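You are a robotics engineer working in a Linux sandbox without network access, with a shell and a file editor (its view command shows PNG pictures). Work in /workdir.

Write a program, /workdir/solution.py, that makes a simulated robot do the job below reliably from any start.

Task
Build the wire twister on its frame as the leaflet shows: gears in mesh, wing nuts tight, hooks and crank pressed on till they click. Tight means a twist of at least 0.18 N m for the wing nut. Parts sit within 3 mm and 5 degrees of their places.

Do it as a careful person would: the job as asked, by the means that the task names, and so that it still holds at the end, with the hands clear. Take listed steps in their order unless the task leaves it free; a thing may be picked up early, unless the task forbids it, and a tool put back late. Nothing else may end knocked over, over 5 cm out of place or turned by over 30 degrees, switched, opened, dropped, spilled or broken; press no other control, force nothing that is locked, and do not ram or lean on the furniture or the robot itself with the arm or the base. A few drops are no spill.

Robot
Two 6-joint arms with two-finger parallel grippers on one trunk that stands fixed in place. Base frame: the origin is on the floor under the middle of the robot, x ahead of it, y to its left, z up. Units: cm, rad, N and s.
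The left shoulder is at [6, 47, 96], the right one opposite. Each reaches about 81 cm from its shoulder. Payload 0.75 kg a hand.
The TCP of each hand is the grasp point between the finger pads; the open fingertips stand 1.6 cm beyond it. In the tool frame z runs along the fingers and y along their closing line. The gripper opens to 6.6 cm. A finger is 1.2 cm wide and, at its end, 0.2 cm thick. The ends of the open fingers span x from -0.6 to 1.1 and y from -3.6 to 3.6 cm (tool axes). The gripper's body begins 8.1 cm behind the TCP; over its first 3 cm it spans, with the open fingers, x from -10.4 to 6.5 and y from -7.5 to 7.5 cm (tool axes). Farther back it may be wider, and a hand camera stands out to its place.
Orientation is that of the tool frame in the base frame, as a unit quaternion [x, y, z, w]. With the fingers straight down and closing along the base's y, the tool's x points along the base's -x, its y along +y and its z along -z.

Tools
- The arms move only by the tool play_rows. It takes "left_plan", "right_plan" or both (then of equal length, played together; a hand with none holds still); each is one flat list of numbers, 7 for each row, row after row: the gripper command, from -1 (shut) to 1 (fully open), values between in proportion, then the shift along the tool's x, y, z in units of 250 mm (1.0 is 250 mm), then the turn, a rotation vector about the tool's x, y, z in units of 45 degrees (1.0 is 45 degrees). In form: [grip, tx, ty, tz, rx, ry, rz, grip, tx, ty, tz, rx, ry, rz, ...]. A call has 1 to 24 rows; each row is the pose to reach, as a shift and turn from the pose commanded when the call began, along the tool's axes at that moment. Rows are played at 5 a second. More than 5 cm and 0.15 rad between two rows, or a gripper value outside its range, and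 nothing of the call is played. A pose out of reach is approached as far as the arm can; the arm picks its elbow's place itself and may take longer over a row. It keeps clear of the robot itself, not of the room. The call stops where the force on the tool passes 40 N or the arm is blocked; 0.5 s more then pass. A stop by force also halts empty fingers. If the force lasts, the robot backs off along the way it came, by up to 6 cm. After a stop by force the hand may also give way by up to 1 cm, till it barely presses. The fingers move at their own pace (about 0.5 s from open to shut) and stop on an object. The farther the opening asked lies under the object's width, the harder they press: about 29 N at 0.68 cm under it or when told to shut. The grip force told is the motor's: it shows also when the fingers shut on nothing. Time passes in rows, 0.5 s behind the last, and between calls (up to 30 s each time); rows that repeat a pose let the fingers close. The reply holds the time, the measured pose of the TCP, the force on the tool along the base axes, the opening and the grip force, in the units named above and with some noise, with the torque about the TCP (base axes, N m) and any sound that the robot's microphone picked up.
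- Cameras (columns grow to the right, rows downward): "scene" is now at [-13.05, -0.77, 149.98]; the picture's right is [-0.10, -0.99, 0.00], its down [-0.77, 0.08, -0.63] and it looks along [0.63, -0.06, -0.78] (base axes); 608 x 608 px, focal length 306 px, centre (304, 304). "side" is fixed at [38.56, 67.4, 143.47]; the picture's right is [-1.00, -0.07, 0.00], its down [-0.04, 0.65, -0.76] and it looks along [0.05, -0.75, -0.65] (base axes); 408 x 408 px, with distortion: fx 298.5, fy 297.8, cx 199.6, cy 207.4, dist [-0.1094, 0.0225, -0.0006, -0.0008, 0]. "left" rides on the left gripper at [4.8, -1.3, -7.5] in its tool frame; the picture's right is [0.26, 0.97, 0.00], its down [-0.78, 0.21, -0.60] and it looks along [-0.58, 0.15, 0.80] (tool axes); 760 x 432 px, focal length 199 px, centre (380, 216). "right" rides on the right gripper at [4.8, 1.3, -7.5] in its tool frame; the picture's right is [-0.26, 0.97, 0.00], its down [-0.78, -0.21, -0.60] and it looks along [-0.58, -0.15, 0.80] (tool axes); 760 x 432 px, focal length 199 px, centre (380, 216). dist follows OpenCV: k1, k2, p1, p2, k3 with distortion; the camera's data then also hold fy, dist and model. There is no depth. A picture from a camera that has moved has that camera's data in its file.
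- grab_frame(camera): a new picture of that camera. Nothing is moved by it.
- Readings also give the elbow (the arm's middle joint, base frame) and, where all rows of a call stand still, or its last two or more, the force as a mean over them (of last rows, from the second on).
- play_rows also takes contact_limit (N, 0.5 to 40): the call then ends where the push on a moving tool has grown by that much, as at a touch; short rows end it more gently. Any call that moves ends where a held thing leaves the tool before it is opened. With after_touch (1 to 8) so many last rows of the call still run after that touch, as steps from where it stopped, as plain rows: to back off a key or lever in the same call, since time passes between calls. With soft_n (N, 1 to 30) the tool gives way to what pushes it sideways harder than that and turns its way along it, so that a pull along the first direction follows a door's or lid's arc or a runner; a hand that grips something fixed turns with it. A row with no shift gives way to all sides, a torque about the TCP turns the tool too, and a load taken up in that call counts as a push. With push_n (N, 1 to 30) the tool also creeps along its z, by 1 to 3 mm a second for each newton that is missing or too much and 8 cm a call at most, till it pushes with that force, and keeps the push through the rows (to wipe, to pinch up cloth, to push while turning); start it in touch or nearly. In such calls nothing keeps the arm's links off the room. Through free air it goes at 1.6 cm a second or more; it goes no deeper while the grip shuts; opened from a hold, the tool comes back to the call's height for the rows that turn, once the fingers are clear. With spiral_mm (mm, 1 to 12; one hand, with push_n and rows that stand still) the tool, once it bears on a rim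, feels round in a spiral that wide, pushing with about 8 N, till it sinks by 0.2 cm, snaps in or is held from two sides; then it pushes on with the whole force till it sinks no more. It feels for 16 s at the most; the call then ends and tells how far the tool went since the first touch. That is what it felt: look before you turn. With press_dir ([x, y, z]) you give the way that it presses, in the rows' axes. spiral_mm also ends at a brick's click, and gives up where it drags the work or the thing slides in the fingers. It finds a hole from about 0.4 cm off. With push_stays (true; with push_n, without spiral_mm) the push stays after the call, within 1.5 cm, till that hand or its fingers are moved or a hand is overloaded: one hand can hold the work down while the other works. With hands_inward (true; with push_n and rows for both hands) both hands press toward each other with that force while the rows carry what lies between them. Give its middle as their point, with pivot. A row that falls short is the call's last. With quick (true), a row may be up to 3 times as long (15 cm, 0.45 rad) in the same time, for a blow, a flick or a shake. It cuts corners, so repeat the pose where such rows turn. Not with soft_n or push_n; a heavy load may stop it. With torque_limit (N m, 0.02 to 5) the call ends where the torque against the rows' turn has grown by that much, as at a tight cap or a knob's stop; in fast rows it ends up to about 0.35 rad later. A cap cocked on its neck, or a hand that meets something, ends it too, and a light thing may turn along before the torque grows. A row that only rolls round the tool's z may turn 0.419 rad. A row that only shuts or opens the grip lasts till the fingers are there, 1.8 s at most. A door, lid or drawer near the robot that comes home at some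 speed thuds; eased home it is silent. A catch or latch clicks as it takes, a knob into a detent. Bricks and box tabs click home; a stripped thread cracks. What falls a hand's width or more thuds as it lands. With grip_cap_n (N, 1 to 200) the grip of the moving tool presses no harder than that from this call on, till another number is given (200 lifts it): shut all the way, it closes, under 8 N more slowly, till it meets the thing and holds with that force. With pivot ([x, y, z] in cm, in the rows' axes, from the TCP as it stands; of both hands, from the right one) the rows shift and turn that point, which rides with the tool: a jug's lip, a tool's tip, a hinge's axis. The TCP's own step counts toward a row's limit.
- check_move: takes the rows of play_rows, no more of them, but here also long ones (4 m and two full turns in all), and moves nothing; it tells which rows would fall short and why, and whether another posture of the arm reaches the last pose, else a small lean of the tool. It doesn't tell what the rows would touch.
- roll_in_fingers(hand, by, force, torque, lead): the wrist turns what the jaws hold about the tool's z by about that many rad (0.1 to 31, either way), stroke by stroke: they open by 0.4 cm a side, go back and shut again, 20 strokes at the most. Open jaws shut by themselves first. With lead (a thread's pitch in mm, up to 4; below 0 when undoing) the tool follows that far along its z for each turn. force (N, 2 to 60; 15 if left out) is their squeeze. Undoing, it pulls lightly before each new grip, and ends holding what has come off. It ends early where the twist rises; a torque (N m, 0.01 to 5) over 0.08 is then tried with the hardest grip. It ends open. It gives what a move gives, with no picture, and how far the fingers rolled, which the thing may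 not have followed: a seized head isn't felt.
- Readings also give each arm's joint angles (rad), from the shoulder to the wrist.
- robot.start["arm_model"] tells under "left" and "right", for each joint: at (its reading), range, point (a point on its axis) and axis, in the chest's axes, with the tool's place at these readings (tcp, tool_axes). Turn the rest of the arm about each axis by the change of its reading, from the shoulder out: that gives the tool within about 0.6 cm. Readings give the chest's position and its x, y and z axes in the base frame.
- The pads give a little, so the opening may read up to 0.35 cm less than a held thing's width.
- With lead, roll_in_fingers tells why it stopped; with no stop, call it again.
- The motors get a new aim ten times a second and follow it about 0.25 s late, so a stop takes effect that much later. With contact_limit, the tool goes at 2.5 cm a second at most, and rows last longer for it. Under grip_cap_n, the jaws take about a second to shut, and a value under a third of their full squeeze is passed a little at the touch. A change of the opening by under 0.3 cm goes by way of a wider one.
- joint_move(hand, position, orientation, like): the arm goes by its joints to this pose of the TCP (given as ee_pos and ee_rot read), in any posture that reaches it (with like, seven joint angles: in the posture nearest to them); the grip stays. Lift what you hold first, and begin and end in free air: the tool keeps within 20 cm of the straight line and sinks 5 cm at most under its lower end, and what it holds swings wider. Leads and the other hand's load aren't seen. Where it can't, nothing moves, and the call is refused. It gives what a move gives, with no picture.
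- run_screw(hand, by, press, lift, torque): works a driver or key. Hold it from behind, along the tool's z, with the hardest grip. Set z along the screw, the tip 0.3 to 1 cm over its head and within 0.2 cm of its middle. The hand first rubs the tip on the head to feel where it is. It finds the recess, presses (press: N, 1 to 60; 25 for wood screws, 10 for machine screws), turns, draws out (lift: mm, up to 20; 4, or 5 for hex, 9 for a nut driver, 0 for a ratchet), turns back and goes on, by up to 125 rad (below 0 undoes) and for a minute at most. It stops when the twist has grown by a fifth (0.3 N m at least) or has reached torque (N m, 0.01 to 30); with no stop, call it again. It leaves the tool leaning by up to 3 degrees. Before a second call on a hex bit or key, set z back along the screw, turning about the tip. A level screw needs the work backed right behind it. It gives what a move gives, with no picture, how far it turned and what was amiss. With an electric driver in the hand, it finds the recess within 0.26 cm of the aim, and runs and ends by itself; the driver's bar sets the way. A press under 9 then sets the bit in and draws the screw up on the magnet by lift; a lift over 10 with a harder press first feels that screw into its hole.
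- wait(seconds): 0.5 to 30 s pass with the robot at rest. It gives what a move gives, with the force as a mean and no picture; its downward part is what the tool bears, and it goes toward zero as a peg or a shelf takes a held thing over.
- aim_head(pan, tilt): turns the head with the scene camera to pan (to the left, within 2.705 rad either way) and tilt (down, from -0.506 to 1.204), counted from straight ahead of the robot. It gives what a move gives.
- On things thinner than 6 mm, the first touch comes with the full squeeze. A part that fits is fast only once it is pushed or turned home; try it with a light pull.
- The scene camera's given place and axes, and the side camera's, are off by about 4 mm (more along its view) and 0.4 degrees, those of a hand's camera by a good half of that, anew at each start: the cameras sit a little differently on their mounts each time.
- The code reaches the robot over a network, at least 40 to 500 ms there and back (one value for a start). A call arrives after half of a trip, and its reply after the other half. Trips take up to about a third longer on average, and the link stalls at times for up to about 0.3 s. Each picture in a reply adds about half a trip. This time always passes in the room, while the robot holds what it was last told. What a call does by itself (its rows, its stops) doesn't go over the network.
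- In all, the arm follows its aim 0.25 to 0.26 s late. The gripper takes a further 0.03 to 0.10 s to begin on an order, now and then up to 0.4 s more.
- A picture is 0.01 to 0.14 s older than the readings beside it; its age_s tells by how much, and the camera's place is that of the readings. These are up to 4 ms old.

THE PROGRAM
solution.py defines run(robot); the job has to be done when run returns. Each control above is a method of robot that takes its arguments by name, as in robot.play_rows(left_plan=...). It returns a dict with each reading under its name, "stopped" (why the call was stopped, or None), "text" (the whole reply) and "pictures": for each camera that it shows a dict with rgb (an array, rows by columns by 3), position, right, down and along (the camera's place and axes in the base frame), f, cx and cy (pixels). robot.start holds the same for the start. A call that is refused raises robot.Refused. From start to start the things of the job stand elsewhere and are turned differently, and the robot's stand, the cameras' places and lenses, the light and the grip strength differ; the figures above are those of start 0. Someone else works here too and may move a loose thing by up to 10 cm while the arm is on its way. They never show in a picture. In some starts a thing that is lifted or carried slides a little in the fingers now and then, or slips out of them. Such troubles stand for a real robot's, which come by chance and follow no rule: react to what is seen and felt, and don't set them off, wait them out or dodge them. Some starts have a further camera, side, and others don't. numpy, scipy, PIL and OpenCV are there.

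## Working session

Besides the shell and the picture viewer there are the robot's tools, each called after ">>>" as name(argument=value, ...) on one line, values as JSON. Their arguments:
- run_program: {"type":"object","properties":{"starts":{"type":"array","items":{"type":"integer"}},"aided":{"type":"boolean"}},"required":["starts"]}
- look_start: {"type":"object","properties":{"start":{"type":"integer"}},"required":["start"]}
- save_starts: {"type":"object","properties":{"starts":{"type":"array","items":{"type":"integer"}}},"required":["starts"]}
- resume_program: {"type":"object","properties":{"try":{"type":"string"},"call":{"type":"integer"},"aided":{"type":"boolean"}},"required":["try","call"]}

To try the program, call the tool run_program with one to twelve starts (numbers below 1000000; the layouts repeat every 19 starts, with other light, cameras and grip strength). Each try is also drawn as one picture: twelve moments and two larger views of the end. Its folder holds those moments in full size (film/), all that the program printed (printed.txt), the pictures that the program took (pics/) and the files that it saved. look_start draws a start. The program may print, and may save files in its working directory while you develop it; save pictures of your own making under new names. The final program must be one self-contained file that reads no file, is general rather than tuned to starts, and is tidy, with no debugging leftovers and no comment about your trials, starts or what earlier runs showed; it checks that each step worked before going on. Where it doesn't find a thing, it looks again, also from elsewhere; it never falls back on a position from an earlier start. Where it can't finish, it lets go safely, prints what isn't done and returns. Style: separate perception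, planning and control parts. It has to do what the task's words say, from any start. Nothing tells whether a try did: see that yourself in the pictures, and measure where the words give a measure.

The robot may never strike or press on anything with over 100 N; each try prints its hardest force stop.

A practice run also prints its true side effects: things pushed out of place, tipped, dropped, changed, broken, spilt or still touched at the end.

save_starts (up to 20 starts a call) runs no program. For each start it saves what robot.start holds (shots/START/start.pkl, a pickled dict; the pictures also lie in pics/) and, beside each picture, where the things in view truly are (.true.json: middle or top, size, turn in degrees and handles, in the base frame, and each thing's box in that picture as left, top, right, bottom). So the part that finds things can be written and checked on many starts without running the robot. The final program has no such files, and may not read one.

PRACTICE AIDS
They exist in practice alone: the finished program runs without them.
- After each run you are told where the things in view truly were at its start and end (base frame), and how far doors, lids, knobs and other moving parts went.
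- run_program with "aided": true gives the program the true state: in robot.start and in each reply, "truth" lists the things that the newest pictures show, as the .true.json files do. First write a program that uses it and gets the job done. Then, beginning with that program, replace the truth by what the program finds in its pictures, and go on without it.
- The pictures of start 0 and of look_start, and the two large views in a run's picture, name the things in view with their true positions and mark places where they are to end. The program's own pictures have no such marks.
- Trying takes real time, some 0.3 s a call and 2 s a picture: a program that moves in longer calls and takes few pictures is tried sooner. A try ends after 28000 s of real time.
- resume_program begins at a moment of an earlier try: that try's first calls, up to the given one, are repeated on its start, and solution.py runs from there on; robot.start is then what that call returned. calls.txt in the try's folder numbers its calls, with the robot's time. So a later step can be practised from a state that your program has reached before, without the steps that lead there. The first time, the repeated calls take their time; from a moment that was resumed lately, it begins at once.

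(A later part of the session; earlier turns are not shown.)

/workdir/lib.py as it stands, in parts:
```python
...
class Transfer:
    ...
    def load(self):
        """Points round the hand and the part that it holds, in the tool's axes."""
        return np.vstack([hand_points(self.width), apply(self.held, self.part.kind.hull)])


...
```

```bash
cd /workdir && cat src/i_lookout.py src/j_job.py
```

```text
# ======================================================================================
# The job: looking
# ======================================================================================

class Lookout:
    """Takes the cameras to where they are needed, and keeps the bench's record true to what they show."""
    # Azimuth off the arm's bearing, tilt and roll (degrees) and distance of the looks at the bare frame.
    FRAME_LOOKS = ((0, 30, 0, 22), (0, 20, 40, 20), (0, 12, 0, 19), (0, 20, -40, 20),
                   (-28, 38, 0, 18), (0, 40, 0, 16), (28, 38, 0, 18))
    # Each hand's lane (y) over the bench, and the x and tilt (degrees) of its looks along it.
    LANES = {"right": -29, "left": 19}
    LANE_LOOKS = ((33, -12), (38, 0), (48, 7), (57, 20))

    def __init__(self, robot, hands, bench):
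        self.robot, self.hands, self.bench = robot, hands, bench

    def park(self, hand):
        table = self.bench.table
        spot = np.array([32, 42 * np.sign(SHOULDERS[hand.side][1]), table + 26])
        if np.linalg.norm(hand.tool[:3, 3] - spot) > 3:
            hand.rise(at_least(table + 18))
            goal = pose(spot, hand_rotation(bearing(hand.side, spot), 0))
            if not hand.jump(goal):
                hand.travel(goal, at_least(table + 18))

    def use(self, side):
        """The hand of this side, after the other has made way."""
        for hand in self.hands.values():
            if hand.side != side:
                self.park(hand)
        return self.hands.get(side)

    def look(self, hand, target, rotation, distance):
        tool = viewing_pose(hand.model, target, rotation, distance)
        lack = just_clear(self.bench, hand_points(hand.grip))(tool) - tool[2, 3]
        hand.travel(within_reach(hand.model, raised(tool, max(lack, 0))), above_all(self.bench))
        return hand.shoot().view()

    def look_aslant(self, hand, target, azimuth, tilt, distance):
        return self.look(hand, target, hand_rotation(bearing(hand.side, target) + azimuth * DEG, tilt * DEG), distance)

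    def find_frame(self):
        self.use(None)
        for pan in (0.0, -0.3, 0.3):
            self.robot.aim_head(pan=pan, tilt=0.85)
            picture = self.robot.grab_frame(camera="scene")["pictures"]["scene"]
            finds = search(FRAME, View(picture, camera_pose(picture)), self.bench.table + BOARD_HEIGHT, np.inf, 1, 4)
            note("scene", [find.score for find in finds])
            if finds and finds[0].score > 0.55:
                return finds[0].place
        raise Setback("the frame was not found")

    def calibrate(self):
        """Finds the frame, and from pictures of it the errors of both arms."""
        calibration = Calibration([hand.model for hand in self.hands.values()], self.find_frame())
        middle = apply(calibration.frame, (0, -1, 0))
        for side in self.hands:
            hand, used = self.use(side), 0
            for azimuth, tilt, roll, distance in self.FRAME_LOOKS:
                rotation = hand_rotation(bearing(side, middle) + azimuth * DEG, tilt * DEG) @ about_z(roll * DEG)
                hand.travel(viewing_pose(hand.model, middle, rotation, distance), at_least(self.bench.table + 11))
                shot = hand.shoot()
                if not used:
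                    calibration.fit_fingers(shot)
                used += calibration.add(shot)
            if used < 5:
                raise Setback(f"the {side} camera did not see the frame well enough")
        agreement = calibration.finish()
        note("calibrated", agreement, calibration.frame[:3, 3], yaw_of(calibration.frame) / DEG)
        if agreement < 0.55:
            raise Setback("the pictures of the frame do not agree")
        self.bench.frame = calibration.frame
        self.bench.table = calibration.frame[2, 3] - BOARD_HEIGHT

    def overview(self, side, offset):
        """Views from above along this hand's lane; those from a shifted lane take in the table's near edge too."""
        hand, table = self.use(side), self.bench.table
        hand.rise(at_least(table + 14))
        hand.grip = 0
        for x, tilt in self.LANE_LOOKS[offset == 0:]:
            tool = pose((x, self.LANES[side] + offset, table + 20), hand_rotation(0, tilt * DEG))
            hand.travel(within_reach(hand.model, tool), at_least(table + 19))
            yield hand.shoot().view()

    def survey(self):
        """Looks over the bench from above, and from further lanes till every loose part has been seen well."""
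        bench, sighted, table_map = self.bench, [], TableMap(self.bench.table)
        kinds = [kind for kind in KINDS if bench.wanted(kind)]
        for offset in (0, 10, -10):
            for side in self.LANES:
                for view in self.overview(side, offset):
                    sighted += sight_parts(view, bench, kinds)
                    table_map.add(view)
            bench.set_stock(take_stock(sighted, bench), table_map)
            note("stock", [(p.kind.shape.name[:6], *p.place[:2, 3].round(1), round(p.score, 2)) for p in bench.loose], len(bench.bins))
            if not any(map(bench.lacks, kinds)) and all(part.score > 0.7 for part in bench.loose):
                return

    def track_frame(self, view, reach=1.2, swing=6 * DEG, least=0.3):
        """Brings the frame's place up to date; returns whether the view shows it."""
        find = sight_frame(self.bench.shape(), view, self.bench.frame, reach, swing)
        note("frame", find.score, difference(find.place, self.bench.frame), draw=(self.bench.shape(), view, find.place))
        if find.score > least:
            self.bench.frame = find.place
        return find.score > least

    def seek_frame(self):
        """Looks for the frame from farther off, with one hand after the other."""
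        nearer = nearer_side(self.bench.frame)
        for side in sorted(self.hands, key=lambda side: side != nearer):
            hand = self.use(side)
            for azimuth in (0, 25):
                view = self.look_aslant(hand, self.bench.frame[:3, 3], azimuth, 25, 24)
                if self.track_frame(view, 1.5, 20 * DEG, 0.4) or self.track_frame(view, 11, 30 * DEG, 0.35):
                    return
        raise Setback("the frame is out of sight")

    def confirm(self, part, views, reach, least):
        """Brings a loose part's place up to date from close views, of which the last has to show it."""
        shape = part.shape
        turns = np.arange(-9, 10, 3) * DEG if shape.period and len(views) == 1 else (0,)
        place = locate(shape, views[-1], part.place, reach, turns).place
        if shape is COVER:
            place = upright(sight_cover(views[-1], place))
        elif len(views) > 1:
            place = fit_place(shape, views, place, [0.3, 0.3, 0.1, 0.002, 0.002, 0.1 if shape.period else 1e-4])
        note("look" if len(views) == 1 else "hover", rate(shape, views[-1], place, 0.5), difference(place, part.place), draw=(shape, views[-1], place))
        if rate(shape, views[-1], place, 0.5) < least:
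            self.bench.mistaken.append(part)
            raise Setback(f"a {shape.name} is not where it was seen")
        part.place = place

    def sight_held(self, hand, transfer, may_have_tipped):
        """The held part's pose in the tool's axes, and the view that shows it."""
        shape = transfer.part.kind.shape
        if not hand.holds(transfer.width):
            raise Setback(f"a {shape.name} has slipped out of the fingers")
        shot = hand.shoot()
        shot.opening = max(shot.opening, transfer.width)
        view, tool = shot.view(), shot.tool()
        place = sight_held(shape, view, tool, transfer.held, may_have_tipped)
        note("held", hand.opening, edge_score(shape, view, place), difference(place, tool @ transfer.held), draw=(shape, view, place))
        return inverse(tool) @ place, view

    def sight_mesh(self, view):
        """Brings the large gear's turn up to date, if the view shows it."""
        large = self.bench.fitted(LARGE_GEARS)
        find = locate(LARGE_GEAR, view, self.bench.frame @ large.place, 0.1, np.arange(-9, 10, 2) * DEG)
        note("large", find.score, difference(find.place, self.bench.frame @ large.place), draw=(LARGE_GEAR, view, find.place))
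        if find.score > 0.5:
            large.place = pose(large.place[:3, 3], (inverse(self.bench.frame) @ find.place)[:3, :3])

    def sight_slot(self, hand, slot, near=True):
        """The place, in the frame's axes, of the part on this slot's axis; None if no view shows one.

        Where the hand is near, the first view is from where it stands.
        """
        bench, kind = self.bench, slot.kind
        for azimuth in (None, 0, 25)[not near:]:
            target = (bench.frame @ bench.seat(slot))[:3, 3]
            view = hand.shoot().view() if azimuth is None else self.look_aslant(hand, target, azimuth, 30, 15)
            self.track_frame(view)
            if kind in MESHING:
                self.sight_mesh(view)
            find = sight_seated(kind, view, bench.frame @ bench.seat(slot))
            note("slot", find.score, difference(find.place, bench.frame @ bench.seat(slot)), draw=(kind.shape, view, find.place))
            if find.score > (0.28 if kind is SLEEVES else 0.5):
                place = inverse(bench.frame) @ find.place
                return pose((*slot.spot, max(place[2, 3], slot.height)), about_z(yaw_of(place)))
        return None


# ======================================================================================
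# The job: the leaflet's steps
# ======================================================================================

class Job:
    """Takes the steps in their order, checks each one, and begins it anew after a setback."""
    TRIES = 6
    # For each try at a place, how far farther out than it is seen the held part is taken to be.
    FEELERS = (0, 0, 0.2, -0.2, 0.38, -0.38)

    def __init__(self, robot):
        self.hands = {side: Hand(robot, side) for side in SHOULDERS}
        self.models = [hand.model for hand in self.hands.values()]
        self.bench = Bench()
        self.lookout = Lookout(robot, self.hands, self.bench)
        self.carried = None  # the transfer whose part is in a hand
        self.homed = None  # the slot in which a part was last felt to go home
        self.done = []

    def close_on(self, hand, transfer):
        """Looks at the part from above and from close by, brings the fingers round it and closes them."""
        part, kind = transfer.part, transfer.part.kind
        hand.grip = min(transfer.width + SPARE_OPENING, FULL_OPENING)
        views = [self.lookout.look(hand, apply(transfer.grasp(), BETWEEN_TIPS), transfer.grasp()[:3, :3], 17)]
        self.lookout.confirm(part, views, 1.0, 0.52)
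        hover = min(kind.height - kind.tips, 2.6) + 0.9
        hand.move(backed(transfer.grasp(), hover + 1), backed(transfer.grasp(), hover))
        self.lookout.confirm(part, views + [hand.shoot().view()], 0.4, 0.4)
        hand.settle(backed(transfer.grasp(), hover - 0.5), 0.15, 0.4, 2)
        if not hand.settle(transfer.grasp(), 0.15, 0.18, 12):
            raise Setback(f"the fingers do not get round a {kind.shape.name}")
        hand.set_grip(0)
        transfer.held = inverse(hand.tool) @ part.place
        note("closed", hand.opening, hand.miss(transfer.grasp()), transfer.held[:3, 3])
        transfer.held[1, 3] = inverse(transfer.hold)[1, 3]
        if not hand.holds(transfer.width, 0.35):
            raise Setback(f"the fingers have missed a {kind.shape.name}")

    def grip(self, transfer):
        """Takes hold of the part; returns the hand. A hold that has failed is remembered."""
        hand = self.lookout.use(transfer.side)
        note("PLAN", transfer.part.kind.shape.name, transfer.side, np.array([transfer.tilt, azimuth_of(transfer.grasp()), azimuth_of(transfer.end @ transfer.hold)]) / DEG, transfer.cost, transfer.part.place[:3, 3], transfer.end[:3, 3])
        try:
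            self.close_on(hand, transfer)
        except Setback:
            self.bench.mishaps.append(transfer.grasp())
            raise
        return hand

    def pick(self, transfer):
        hand = self.grip(transfer)
        self.bench.loose.remove(transfer.part)
        self.carried = transfer
        hand.move(backed(hand.tool, 2.2), step=0.8)

    def carry(self, place, height):
        """Brings the carried part, low over the things on the way, to this height over a place; returns the hand."""
        hand = self.hands[self.carried.side]
        if not hand.holds(self.carried.width):
            raise Setback(f"a {self.carried.part.kind.shape.name} has slipped out of the fingers")
        hand.travel(raised(place @ inverse(self.carried.held), height), just_clear(self.bench, self.carried.load()), 2.5)
        return hand

    def release(self):
        transfer, self.carried = self.carried, None
        self.hands[transfer.side].let_go(transfer.part.kind, transfer.width)

    def set_down(self, place):
        """Sets the carried part on the table, or back into its stand."""
        kind = self.carried.part.kind
        depth = kind.depth if place[2, 3] > self.bench.table + 0.35 else 0
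        hand = self.carry(place, depth + 1.4)
        seat = place @ inverse(self.lookout.sight_held(hand, self.carried, False)[0])
        if depth:
            hand.slide_in(seat, depth)
        else:
            hand.lower(seat, 1.5)
        self.bench.loose.append(Part(kind, place))
        self.release()

    def fetch(self, slot):
        """Picks up a part for the slot, after setting it down on the way as often as need be."""
        for _ in range(5):
            if not self.bench.stock(slot.kind):
                break
            transfer, final = plan_fetch(self.models, self.bench, slot)
            self.pick(transfer)
            if final:
                return
            self.set_down(transfer.arrival(transfer.end))
        raise Setback(f"no {slot.kind.shape.name} is to be had")

    def insert(self, slot):
        """Puts the carried part into or onto its place, and lets go of it there."""
        bench, kind, transfer = self.bench, slot.kind, self.carried
        twist = kind.shape.period / 3 if kind in MESHING else 1.5 * DEG * (kind is COVERS)
        hand = self.carry(transfer.arrival(bench.frame @ bench.seat(slot)), kind.depth + 1.4)
        for tried, feeler in enumerate(self.FEELERS):
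            held, view = self.lookout.sight_held(hand, transfer, tried > 0 or transfer.part.astray)
            if lean_of(inverse(transfer.held) @ held) > 13 * DEG:
                transfer.held = held
                raise Setback(f"a {kind.shape.name} has tipped in the fingers")
            if not self.lookout.track_frame(view, least=0.18 if kind is COVERS else 0.3):
                raise Setback("the frame is not where it was")
            if kind in MESHING:
                self.lookout.sight_mesh(view)
            goal = transfer.arrival(bench.frame @ bench.seat(slot))
            seat = shifted(goal @ inverse(held), -feeler * about_z(azimuth_of(hand.tool))[:, 0])
            if kind is NUTS:
                home = hand.start_thread(seat, goal[:3, 3])
            elif kind in CLICKING:
                home = hand.snap_on(seat, kind.depth)
            else:
                home = hand.slide_in(seat, kind.depth, twist, goal[:3, 3])
            if home:
                self.homed = slot
                return self.release()
            hand.relax()
            hand.move(raised(seat, kind.depth + 1.2), step=0.8)
        raise Setback(f"the {slot.name} does not go into its place")

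    def accept(self, slot, place):
        """Records the part that was seen at this place as built, if it is low enough there."""
        kind = slot.kind
        if place is None or place[2, 3] > slot.height + (kind.depth + 0.25 if kind is NUTS else 0.45):
            return False
        self.bench.built[slot] = Part(kind, place if kind is NUTS else pose((*slot.spot, slot.height), place[:3, :3]))
        return True

    def install(self, slot):
        """Fills the slot. A part that is unaccounted for is first looked for there, and then on the bench."""
        bench, kind, place = self.bench, slot.kind, None
        if bench.lacks(kind):
            hand = self.lookout.use(nearer_side(bench.frame @ bench.seat(slot)))
            place = self.lookout.sight_slot(hand, slot, near=False)
            if (kind not in CLICKING or slot is self.homed) and self.accept(slot, place):
                return
        if place is not None:
            bench.loose.append(Part(kind, bench.frame @ place))
        elif bench.stale or bench.lacks(kind):
            self.lookout.survey()
        self.fetch(slot)
        hand = self.hands[self.carried.side]
        self.insert(slot)
        if not self.accept(slot, self.lookout.sight_slot(hand, slot)):
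            raise Setback(f"the {slot.name} has not stayed in its place")

    def draw_frame(self, goal):
        """Slides the frame over the table to this place, by the knob of its cover."""
        bench, cover = self.bench, self.bench.fitted(COVERS).place
        for _ in range(3):
            if spacing(bench.frame, goal) < 2.2:
                return
            shift = (goal - bench.frame)[:3, 3] * LEVEL
            knob = Part(COVERS, bench.frame @ cover)
            transfer = best_transfer(self.models, bench, [knob], shifted(knob.place, shift), True)
            if transfer is None:
                break
            hand = self.grip(transfer)
            start = hand.tool @ transfer.held
            hand.drag(shifted(hand.tool, shift))
            bench.frame = shifted(bench.frame, (hand.tool @ transfer.held - start)[:3, 3] * LEVEL)
            hand.let_go(COVERS, COVERS.width)
            if not self.lookout.track_frame(hand.shoot().view(), 1.5, 20 * DEG):
                self.lookout.seek_frame()
            note("frame off its goal", difference(bench.frame, goal))
        if spacing(bench.frame, goal) > 3:
            raise Setback("the frame does not slide to its place")

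    def tighten(self, slot):
        """Starts the wing nut on its stud, runs it down till it meets the cover, and draws it tight."""
        bench, snug = self.bench, False
        if slot not in bench.built:
            self.install(slot)
        hand = self.lookout.use(nearer_side(bench.frame @ bench.seat(slot)))
        for _ in range(6):
            fork = Fork(hand, bench.frame @ bench.built.pop(slot).place)
            firm = fork.draw_tight() if snug else fork.run_down(bench.frame[2, 3] + slot.height)
            if not self.accept(slot, self.lookout.sight_slot(hand, slot)):
                raise Setback(f"the {slot.name} is not on its stud")
            low = bench.built[slot].place[2, 3] < slot.height + 0.2
            if firm and low and snug:
                return
            snug = low and (firm or snug)
        raise Setback(f"the {slot.name} does not get tight")

    def fit(self, slot):
        """One step of the leaflet. For a wing nut that is far off, the frame is drawn near and then back."""
        if slot.kind is NUTS:
            home = self.bench.frame
            self.attempt(self.draw_frame, working_place(self.models, self.bench, slot))
            self.attempt(self.tighten, slot)
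            self.attempt(self.draw_frame, home)
        else:
            self.attempt(self.install, slot)
        self.done.append(slot)

    def free_hands(self):
        """Puts back a part that is still carried, and lets go of anything else."""
        if self.carried and self.hands[self.carried.side].holds(self.carried.width):
            self.set_down(self.carried.part.place)
        self.carried = None
        for hand in self.hands.values():
            if hand.grip == 0 and hand.opening > 0.3:
                hand.relax()
                hand.set_grip(hand.opening + SPARE_OPENING)

    def attempt(self, step, *arguments):
        """Takes a step; after a setback it frees the hands, looks for the frame and begins the step again."""
        for tried in range(self.TRIES):
            try:
                if tried:
                    self.free_hands()
                if tried and self.bench.frame is not None:
                    self.lookout.seek_frame()
                return step(*arguments)
            except Setback as setback:
                self.bench.stale = True
                if tried == self.TRIES - 1:
                    raise
                note("SETBACK", setback)
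                print(f"Setback: {setback}.")

    def steps(self):
        return ([(self.attempt, self.lookout.calibrate), (self.attempt, self.lookout.survey)]
                + [(self.fit, slot) for slot in SLOTS])

    def build(self):
        for step, *arguments in self.steps():
            step(*arguments)

    def leave(self):
        """Lets go, clears the hands away, and tells what is not done."""
        try:
            self.free_hands()
            self.lookout.use(None)
        except Setback as setback:
            print(f"The hands are not parked: {setback}.")
        undone = [slot.name for slot in SLOTS if slot not in self.done]
        print(f"Not done: {', '.join(undone)}." if undone else "The wire twister is built.")


def run(robot):
    job = Job(robot)
    try:
        job.build()
    except (Setback, robot.Refused) as setback:
        print(f"Giving up: {setback}.")
    finally:
        job.leave()
```

```bash
cd /workdir && cat dev.py dr.py /tmp/s1.py /tmp/x_drop.py
```

```text
# ---------------- development hooks (not part of the final program) ----------------
import resource as _res, pickle as _pk, traceback as _tb, time as _time
np.set_printoptions(precision=2, suppress=True, linewidth=220)
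_LOG = open("log.txt", "w"); _N = [0, 0]; _JOB = []; _SHOTS = []; _MOVES = []; _TRUTH = []; _ALL = []; RESUME = None; STOP = 99
def _fmt(a):
    if isinstance(a, np.ndarray) and a.shape == (6,): return "[%.1f %.1f %.1f mm %.1f %.1f %.1f deg]" % (*(a[:3] * 10), *(a[3:] / DEG))
    if isinstance(a, (float, np.floating)): return "%.2f" % a
    if isinstance(a, (list, tuple)): return "(" + " ".join(map(_fmt, a)) + ")"
    return str(a)
def note(*a, draw=None):
    tag = ""
    if draw is not None:
        shape, view, place = draw; _N[1] += 1; tag = " #%d" % _N[1]
        uv, _ = view.normals(*seen_contour(shape, inverse(view.camera) @ place))
        h = int(np.clip(np.abs(uv - np.median(uv, 0)).max() + 16, 40, 160)); c = np.clip(np.median(uv, 0), 0, view.image.shape[1::-1]).round().astype(int); o = c - h; s = 240 / (2 * h)
        im = cv2.copyMakeBorder(np.clip(view.image, 0, 255).astype("u1")[..., ::-1], 200, 200, 200, 200, 0)[o[1] + 200:o[1] + 200 + 2 * h, o[0] + 200:o[0] + 200 + 2 * h]
        im = cv2.resize((255 * (im / 255.) ** .8).astype("u1"), (240, 240), interpolation=cv2.INTER_CUBIC)
        for p, ok in zip(uv, view.shows(uv)):
            x, y = ((p - o) * s).astype(int)
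            if 0 <= x < 240 and 0 <= y < 240: im[y:y + 2, x:x + 1] = (255, 0, 255) if ok else (255, 255, 0)
        im = im[::-1, ::-1].copy(); cv2.putText(im, "%d %s" % (_N[1], a[0]), (2, 12), 0, .42, (0, 255, 255), 1); cv2.imwrite("d%03d.png" % _N[1], im)
        _SHOTS.append(dict(n=_N[1], tag=a[0], shape=shape.name, place=place, camera=view.camera, call=getattr(view, "call", None), side=getattr(view, "side", None), opening=getattr(view, "opening", None)))
        near = [t for t in _TRUTH if "centre" in t and np.linalg.norm(np.array(t["centre"][:2]) - place[:2, 3]) < 2 and shape.name.split()[-1] in t["name"]]
        if near: t = near[0]; tag += " T(%.1f %.1f %.1f mm yaw %.0f tilt %s)" % (*(10 * (np.r_[t["centre"][:2], t["foot_top_z"][0]] - place[:3, 3])), wrap(t["yaw"] * DEG - yaw_of(place), shape.period or 1e-6) / DEG, t["tilt"])
    _LOG.write("c%d " % _N[0] + " ".join(map(_fmt, a)) + tag + "\n"); _LOG.flush()
class _Counted:
    def __init__(s, r): s._r = r; s.start = r.start; s.Refused = r.Refused
    def __getattr__(s, k):
        f = getattr(s._r, k)
        def g(**kw):
            _N[0] += 1; r = f(**kw)
            extra = [l for l in r.get("text", "").split("\n") if l and not l.startswith(("left_", "right_", "chest", "head", "time", "truth", "stops so far")) and "joints allow" not in l and k != "grab_frame"]
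            if r.get("truth"):
                _TRUTH[:] = r["truth"]; _ALL.append((_N[0], r["truth"]))
            if extra: note("  TEXT", k, " | ".join(extra)[:400])
            if "pictures" in r and k == "grab_frame":
                for p in r["pictures"].values(): p["call"] = _N[0]
            return r
        return g
_view = Shot.view
def _shot_view(s):
    v = _view(s); v.call, v.side, v.opening = s.picture.get("call"), s.model.side, s.opening; return v
Shot.view = _shot_view
_trace = Arm.trace
def _tr(s, path, pushes=None, dwell=2, **k):
    q0 = solve_joints(s.side, s.read); r = _trace(s, path, pushes, dwell, **k)
    _MOVES.append(dict(call=_N[0], side=s.side, q0=q0, target=path[-1], n=len(path), q=solve_joints(s.side, s.read), heading=r[1], push=None if pushes is None else pushes[-1], lag=s.extra_lag.copy(), aim=solve_joints(s.side, s.aim), t=s.reply["time"]))
    return r
Arm.trace = _tr
_init = Job.__init__
def _jinit(s, robot): _JOB.append(s); _init(s, robot)
Job.__init__ = _jinit
import io as _io
_CONST = {id(v): k for k, v in list(globals().items()) if isinstance(v, (Kind, Shape))}; _CONST.update({id(v): 'SLOTS[%d]' % i for i, v in enumerate(SLOTS)})
_CLS = {k: v for k, v in list(globals().items()) if isinstance(v, type) and v.__module__ == Job.__module__}
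class _P(_pk.Pickler):
    def persistent_id(s, o):
        if isinstance(o, _Counted): return "robot"
        if isinstance(o, type) and _CLS.get(o.__name__) is o: return o.__name__
        return _CONST.get(id(o))
def _save(job, index):
    for a in job.hands.values(): a.reply = {k: v for k, v in a.reply.items() if k != "pictures"}
    with open("ck%02d.pkl" % index, "wb") as f: _P(f).dump((_N[0], index, job.__dict__))
    note("CHECKPOINT", index, "t=%.0f cpu=%.0f rss=%d" % (max(a.reply["time"] for a in job.hands.values()), _time.process_time(), _res.getrusage(0).ru_maxrss / 1000))
def _load(robot, blob):
    class U(_pk.Unpickler):
        def persistent_load(s, k): return robot if k == "robot" else eval(k)
    return U(_io.BytesIO(blob)).load()
def _resumed(robot):
    import base64, zlib
    _N[0], index, state = _load(robot, zlib.decompress(base64.b64decode(RESUME)))
    job = Job.__new__(Job); job.__dict__.update(state); _JOB.append(job)
    return job, index + 1
def _run(robot):
    job, first = _resumed(robot) if RESUME else (Job(robot), 0)
    try:
        for index, (step, *arguments) in enumerate(job.steps()):
            if first <= index <= STOP:
                step(*arguments); _save(job, index)
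    except Setback as e: note("GAVE UP", e); print("Giving up:", e)
    if STOP == 99: job.leave()
def run(robot):
    try:
        (globals().get("experiment") or _run)(_Counted(robot))
    except Exception:
        note(_tb.format_exc()); print(_tb.format_exc()[-300:])
    finally:
        j = _JOB[0]
        _pk.dump(dict(truth=_ALL, shots=_SHOTS, moves=_MOVES, frame=j.bench.frame, models={k: (a.model.errors, a.model.mounts) for k, a in j.hands.items()}), open("dev.pkl", "wb"))

def brief(arm, look=True):
    if not look: return ""
    arm.shoot(); near = arm.tool[:2, 3]
    return " ".join("%s %s %s z%s" % (n, t["centre"][:2], t["yaw"], t["foot_top_z"][0]) for n, r in (("nut", 4), ("cover", 14)) for t in _TRUTH if n in t["name"] and np.linalg.norm(np.array(t["centre"][:2]) - near) < r)
"""the self-made drops of run 034"""
from ds import *
from ov import pics
import lib
def drops(run):
    D=pickle.load(open(f'/workdir/runs/{run}/drops.pkl','rb'));P=pics(run);ck=checkpoint(run,1);M={s:h.model for s,h in ck['hands'].items()}
    class U(pickle.Unpickler):
        def persistent_load(s,k): return None if k=='robot' else eval(k,vars(lib))
    def view(s):
        f=P[s['call']];p=json.load(open(f[:-3]+'json'));p['rgb']=cv2.imread(f)[...,::-1];v=View(p,s['camera']);v.raw=p['rgb']
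        v.hide([apply(inverse(M[s['side']].mount()),h) for h in hand_hulls(s['opening'])]);return v
    for i,d in enumerate(D):
        d['n']=i;d['run']=run;d['K']=KINDS[d['kind']];d['bench']=U(io.BytesIO(d['bench'])).load();d['view']=view;d['models']=M
    return D
def crop(v,point,half=32,s=3,text=None,gamma=.85):
    c=np.clip(v.project(np.array(point,float)),0,(760,432)).round().astype(int);P=200
    im=cv2.copyMakeBorder(np.ascontiguousarray(v.raw[...,::-1]),P,P,P,P,0)[c[1]-half+P:c[1]+half+P,c[0]-half+P:c[0]+half+P]
    im=cv2.resize((255*(im/255.)**gamma).astype('u1'),None,fx=s,fy=s,interpolation=cv2.INTER_CUBIC)[::-1,::-1].copy()
    if text: cv2.putText(im,text,(2,12),0,.42,(0,255,255),1)
    return im
import sys;sys.path.insert(0,'/workdir')
from dr import *
ims=[];half=int(sys.argv[1]);out=[]
for d in (drops('034_start44')+drops('034_start45')+drops('034_start46'))[half::2]:
    sh=WHOLE[d['K'].shape];b=d['bench'];c=d['clue'];V=[d['view'](s) for s in d['far']];t=time.time()
    H=colour_hints(sh,V,b,c,12)
    T=d['truth'];s='%s %d %s %s tilt %s '%(d['run'][-2:],d['n'],sh.name,d['where'],T and T['tilt'])
    s+=' '.join('%.2f%s'%(h.score,'*(%.1f)'%np.linalg.norm(h.place[:3,3]-T['centre']) if T and np.linalg.norm(h.place[:2,3]-T['centre'][:2])<2.5 else '') for h in H[:4])
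    V=[d['view'](s) for s in d['close']];H=colour_hints(sh,V,b,np.array(T['centre']) if T else H[0].place[:3,3] if H else c,1);t=time.time()
    if H:
        f=sight_stray(sh,V,H[0].place[:3,3]);heart=apply(f.place,next(iter(sh.paint.values())).mean(0))
        s+=' | hint off %s score %.2f lean %.0f'%((H[0].place[:3,3]-heart).round(1),f.score,lean_of(f.place)/DEG)
        out.append(((d['run'],d['n']),f.place,[cv2.resize(draw(v,[(sh,f.place)],half=48,s=2,text='%s %d'%(d['run'][-2:],d['n']),gamma=.8),(168,168),interpolation=3) for v in V]))
    print(s,'%.0fs'%(time.time()-t),flush=True)
pickle.dump(out,open(f'/tmp/s1_{half}.pkl','wb'))

def experiment(robot):
    job = Job(robot); bench, look = job.bench, job.lookout
    job.attempt(look.calibrate); job.attempt(look.survey); _save(job, 1)
    seed = int(abs(robot.start["left_ee_pos"][0]) * 100); rng = np.random.default_rng(seed)
    mode = MODES.get(seed, None)
    if mode is None: mode = int(open("/tmp/drop_mode").read()) if False else seed % 2
    B, L, C, S, SL, N, H, K = BUSHES, LARGE_GEARS, CRANK_GEARS, SMALL_GEARS, SLEEVES, NUTS, HOOKS, CRANKS
    plan = [(B, "rack", 0, 0), (B, "table", 0, 0), (B, "table", -60, 0), (B, "frame", 0, 0), (B, "table", -70, 9), (L, "table", 0, 0), (S, "table", 0, 0),
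            (S, "table", -65, 3), (S, "frame", 0, 0), (C, "table", -20, 6), (SL, "table", -55, 0), (SL, "frame", 0, 0), (N, "table", -65, 2), (N, "table", -30, 9),
            (H, "table", -60, 0), (H, "table", 0, 0), (H, "frame", 0, 0), (K, "table", -65, 3)]
    data = []
    for kind, where, pitch, extra in plan:
        try:
            parts = [p for p in bench.loose if p.kind is kind and not p.astray]
            if not parts: continue
            side = nearer_side(parts[0].place)
            if where == "table":
                spots = sorted(bench.free_spots(4.5)[:14], key=lambda f: span(side, f.place)); spot = spots[0].place
            elif where == "frame": spot = bench.frame @ pose((rng.uniform(-5, 1), rng.uniform(-8, 4), 0))
            else: spot = shifted(parts[0].place, np.r_[rng.uniform(-2, 2, 2), 0.6])
            tr = best_transfer(job.models, bench, parts, raised(spot, 6 if where == "table" else 5), False)
            if tr is None: note("NO PLAN", kind.shape.name); continue
            job.pick(tr); hand = job.hands[tr.side]
            place = tr.arrival(spot); tool = place @ inverse(tr.held)
            if pitch:
                t = np.clip(tr.tilt + pitch * DEG, -62 * DEG, 1)
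                opts = [(posture_cost(hand.model, g) + .1 * abs(a), g) for a in np.arange(-130, 131, 10) * DEG for g in [pose(tool[:3, 3] + 5 * UP, hand_rotation(bearing(tr.side, tool[:3, 3]) + a, t))]]
                tool = min(opts, key=lambda o: o[0])[1]; tool = raised(tool, -5)
            rule = just_clear(bench, tr.load()); tool = raised(tool, rule(tool) - tool[2, 3] + extra)
            hand.travel(tool, rule, 2.5)
            clue = (hand.tool @ tr.held)[:3, 3]; job.carried = None
            hand.grip = tr.width + 2; hand.move(shifted(hand.tool, np.r_[3 * unit(SHOULDERS[tr.side][:2] - tool[:2, 3]), 1.5]))
            hand.rise(at_least(bench.table + 14)); hand.grip = 0
            def shots(target, looks):
                out = []
                for a, t, d in looks:
                    v = look.look_aslant(hand, target, a, t, d); out.append(dict(call=v.call, camera=v.camera, side=v.side, opening=v.opening))
                return out
            far = shots(np.r_[clue[:2], spot[2, 3] + 1], ((-40, 20, 24), (40, 20, 24), (0, 5, 24)))
            known = [p.place[:2, 3] for p in bench.loose if p.kind is kind]
            word = kind.shape.name if "gear" in kind.shape.name else kind.shape.name.split()[-1]
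            cands = [t for t in _TRUTH if word in t["name"] and (kind is not K or "gear" not in t["name"]) and all(np.linalg.norm(np.array(t["centre"][:2]) - k) > 0.9 for k in known)]
            t = min(cands, key=lambda t: np.linalg.norm(np.array(t["centre"][:2]) - clue[:2])) if cands else None
            target = np.array(t["centre"], float) if t else np.r_[clue[:2], spot[2, 3] + 1]
            note("DROP", len(data), kind.shape.name, where, pitch, extra, clue, t and (t["centre"], t["tilt"]))
            f = _io.BytesIO(); _P(f).dump(bench)
            close = shots(target, ((0, 10, 14), (-55, 30, 14), (55, 30, 14)))
            data.append(dict(kind=KINDS.index(kind), where=where, clue=clue, truth=t, far=far, close=close, bench=f.getvalue()))
            _pk.dump(data, open("drops.pkl", "wb"))
            bench.loose.append(Part(kind, pose(target - UP), astray=True))
            Bench.stock = lambda s, k: [p for p in s.loose if p.kind is k and not p.astray]
        except Setback as e:
            note("SETBACK", e); job.free_hands(); bench.loose = [p for p in bench.loose if p is not tr.part]
    job.leave()
MODES = {}
```

```bash
cd /workdir && cat off.py ds.py ov.py | head -120; python3 - <<'E'
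import pickle,numpy as np,cv2
out=pickle.load(open('/tmp/s1_0.pkl','rb'))+pickle.load(open('/tmp/s1_1.pkl','rb'))
out.sort(key=lambda o:o[0]);print(len(out))
tiles=[np.hstack(o[2]) for o in out]
while len(tiles)%3: tiles.append(tiles[0]*0)
rows=[np.hstack(tiles[i:i+3]) for i in range(0,len(tiles),3)]
cv2.imwrite('v/a.png',np.vstack(rows[:7]));print(len(rows))
if len(rows)>7: cv2.imwrite('v/b.png',np.vstack(rows[7:]))
E
```

```text
"""offline helpers"""
import sys,pickle,glob,time;sys.path.insert(0,'/workdir')
from lib import *
from mont import mont,zoom
np.set_printoptions(precision=2,suppress=True,linewidth=200)
def old_log(run):
    L=pickle.load(open(f'/workdir/runs/{run}/log.pkl','rb'))
    F={s:sorted(glob.glob(f'/workdir/runs/{run}/pics/*_{s}.png'),key=lambda f:int(f.split('/')[-1].split('_')[0])) for s in('left','right')}
    out=[]
    for d in L:
        if 'pic' in d:
            s=d['side'];d['file']=F[s][d['n']];d['pic']['rgb']=cv2.imread(d['file'])[...,::-1]
            d['q']=np.array(d[s+'_joint angles'])[[0,1,3,4,5,6]]*JOINT_SIGNS[s]
            d['read']=pose(d[s+'_ee_pos'],Rotation.from_quat(d[s+'_ee_rot']).as_matrix());d['given']=camera_pose(d['pic']);d['op']=d[s+'_opening'];out.append(d)
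        elif 'scene' in d: out.append(d)
    return out
def draw(view,items,half=40,s=4,centre=None,rgb=None,gamma=1,text=None,flip=True):
    """items: (shape,place in world)"""
    im=np.clip(view.image if rgb is None else rgb,0,255).astype('u1')[...,::-1]
    C=[view.normals(*seen_contour(sh,inverse(view.camera)@pl)) for sh,pl in items]
    hx,hy=(half,half) if np.isscalar(half) else half
    c=np.clip((C[0][0].mean(0) if centre is None else np.array(centre)),0,im.shape[1::-1]).round().astype(int)
    o=c-[hx,hy];P=400
    im=cv2.copyMakeBorder(im,P,P,P,P,0)[o[1]+P:o[1]+P+2*hy,o[0]+P:o[0]+P+2*hx]
    im=cv2.resize((255*(im/255.)**gamma).astype('u1'),None,fx=s,fy=s,interpolation=cv2.INTER_CUBIC)
    for uv,n in C:
        for p,ok in zip(uv,view.shows(uv)):
            cv2.circle(im,tuple(int(v) for v in np.clip((p-o)*s-.5,-99,9999).round()),1,(255,0,255) if ok else (255,255,0),-1)
    if flip and view.image.shape[1]==760: im=im[::-1,::-1].copy()
    if text: cv2.putText(im,text,(2,12),0,.42,(0,255,255),1)
    return im
def show(ims,cols,out='/workdir/v/a.png'): mont(ims,out,cols,flip=False)
def start0_views():
    M,frame=pickle.load(open('/tmp/cal11.pkl','rb'))[0];out={}
    for run in('009','010','011'):
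        for i,d in enumerate(e for e in old_log(run+'_start0') if 'pic' in e):
            d['v']=View(d['pic'],M[d['side']].camera(d['q'],d['given']));out[int(run),i]=d
    return out,M,frame
def rectify(v,c,w=2,z0=-.5,z1=4.5,s=60,axis=None,top=False,gamma=.8):
    c=np.array(c,float);d=unit(np.r_[(c-v.camera[:3,3])[:2],0]);e=np.cross(d,UP) if axis is None else np.array(axis,float)
    up=np.cross(UP,e) if top else UP
    X,Z=np.meshgrid(np.arange(-w,w,1/s),np.arange(z1,z0,-1/s));uv=v.project(c+X[...,None]*e+Z[...,None]*up).astype('f4')-.5
    im=cv2.remap(v.raw if hasattr(v,'raw') else v.image,uv,None,cv2.INTER_CUBIC);im=(255*(np.clip(im,0,255)/255)**gamma).astype('u1')[...,::-1].copy()
    for x in np.arange(np.ceil(-w*2)/2,w,.5):
        for z in np.arange(np.ceil(z0*2)/2,z1,.5): cv2.circle(im,(int((x+w)*s),int((z1-z)*s)),2 if x%1==0 and z%1==0 else 1,(0,0,255) if x and z else (255,0,255),-1)
    for z in np.arange(np.ceil(z0),z1):cv2.putText(im,'%d'%z,(1,int((z1-z)*s)+4),0,.4,(0,255,255),1)
    return im
import json
def run_views(run):
    """the noted views of a dev run, with the fingers hidden"""
    d=pickle.load(open(f'/workdir/runs/{run}/dev.pkl','rb'));M={}
    for s,(e,m) in d['models'].items(): M[s]=ArmModel(s);M[s].errors=e;M[s].mounts=m
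    calls=[l.split() for l in open(f'/workdir/runs/{run}/calls.txt') if l[0].isdigit()]
    fs=sorted(glob.glob(f'/workdir/runs/{run}/pics/*.png'),key=lambda f:int(f.split('/')[-1].split('_')[0]))
    J={f:json.load(open(f[:-3]+'json')) for f in fs};out=[]
    for s in d['shots']:
        if not s['side']: continue
        c=[f for f in fs if s['side'] in f and not f.split('/')[-1].startswith('000')]
        grabs=[int(l[0]) for l in calls if l[-1]=='grab_frame' or 'grab_frame' in l]
        allf=[f for f in fs if not f.split('/')[-1].startswith('000')]
        f=allf[len(allf)-len(grabs)+grabs.index(s['call'])]
        if s['side'] not in f: continue
        p=dict(J[f]);p['rgb']=cv2.imread(f)[...,::-1];v=View(p,s['camera'])
        v.hide([apply(inverse(M[s['side']].mount()),h) for h in hand_hulls(s['opening'])]);s['v']=v;s['file']=f;out.append(s)
    return out,d
"""survey pictures of dev runs, with the truth of their layout"""
from off import *
import lib,io,os
def checkpoint(run,i):
    class U(pickle.Unpickler):
        def persistent_load(s,k): return None if k=='robot' else eval(k,vars(lib))
    return U(open(f'/workdir/runs/{run}/ck{i:02d}.pkl','rb')).load()[2]
NAMES={'flanged bush':BUSHES,'large gear':LARGE_GEARS,'crank gear':CRANK_GEARS,'small gear':SMALL_GEARS,'spacer sleeve':SLEEVES,'gear cover':COVERS,'wing nut':NUTS,'wire hook':HOOKS,'twister crank':CRANKS}
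def layout_truth(n):
    out=[]
    for f in glob.glob(f'/workdir/shots/{n%19}/**/*.true.json',recursive=True):
        t=json.load(open(f)); t=t if isinstance(t,list) else t['things']
        for e in t:
            if 'centre' in e and not any(np.allclose(e['centre'],o['centre'],atol=.3) for o in out): out.append(e)
    return out
def hand_files(run): return [f for f in sorted(glob.glob(f'/workdir/runs/{run}/pics/*.png'),key=lambda f:int(os.path.basename(f).split('_')[0])) if ('left' in f or 'right' in f) and not os.path.basename(f).startswith('000')]
def shot_of(f,models,opening=0):
    p=json.load(open(f[:-3]+'json'));p['rgb']=cv2.imread(f)[...,::-1];side='left' if 'left' in f else 'right';m=models[side]
    read=camera_pose(p)@inverse(m.mount()@inverse(m.mount_error()))
    return Shot(m,p,solve_joints(side,read),opening)
def survey_shots(run):
    ck=checkpoint(run,0);models={s:a.model for s,a in ck['arms'].items()};out=[]
    for f in hand_files(run)[14:]:
        s=shot_of(f,models);s.file=f
        if abs(s.tool()[2,3]-ck['bench'].table-20)>1.5: break
        out.append(s)
    return out,ck['bench']
"""ov.py RUN:n,n ... -> montage of dev overlays; pic(run,call) = file of the picture of that call"""
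import sys,glob,cv2,os
from mont import mont
def pics(run):
    calls=[l.split() for l in open(f'/workdir/runs/{run}/calls.txt') if l[0].isdigit()]
    g=[int(l[0]) for l in calls if 'grab_frame' in ' '.join(l)]
    fs=[f for f in sorted(glob.glob(f'/workdir/runs/{run}/pics/*.png'),key=lambda f:int(os.path.basename(f).split('_')[0])) if not os.path.basename(f).startswith('000')]
    return dict(zip(g,fs))
if __name__=='__main__':
    ims=[]
    for a in sys.argv[2:]:
        r,n=a.split(':');r=r.replace('_','_start') if 'start' not in r else r
        for k in n.split(','):
            if k[0]=='c': ims.append(cv2.imread(pics(r)[int(k[1:])])[::-1,::-1].copy())
            else: ims.append(cv2.imread(f'/workdir/runs/{r}/d{int(k):03d}.png'))
    mont(ims,'/workdir/v/a.png',int(sys.argv[1]),flip=False)
32
11
```

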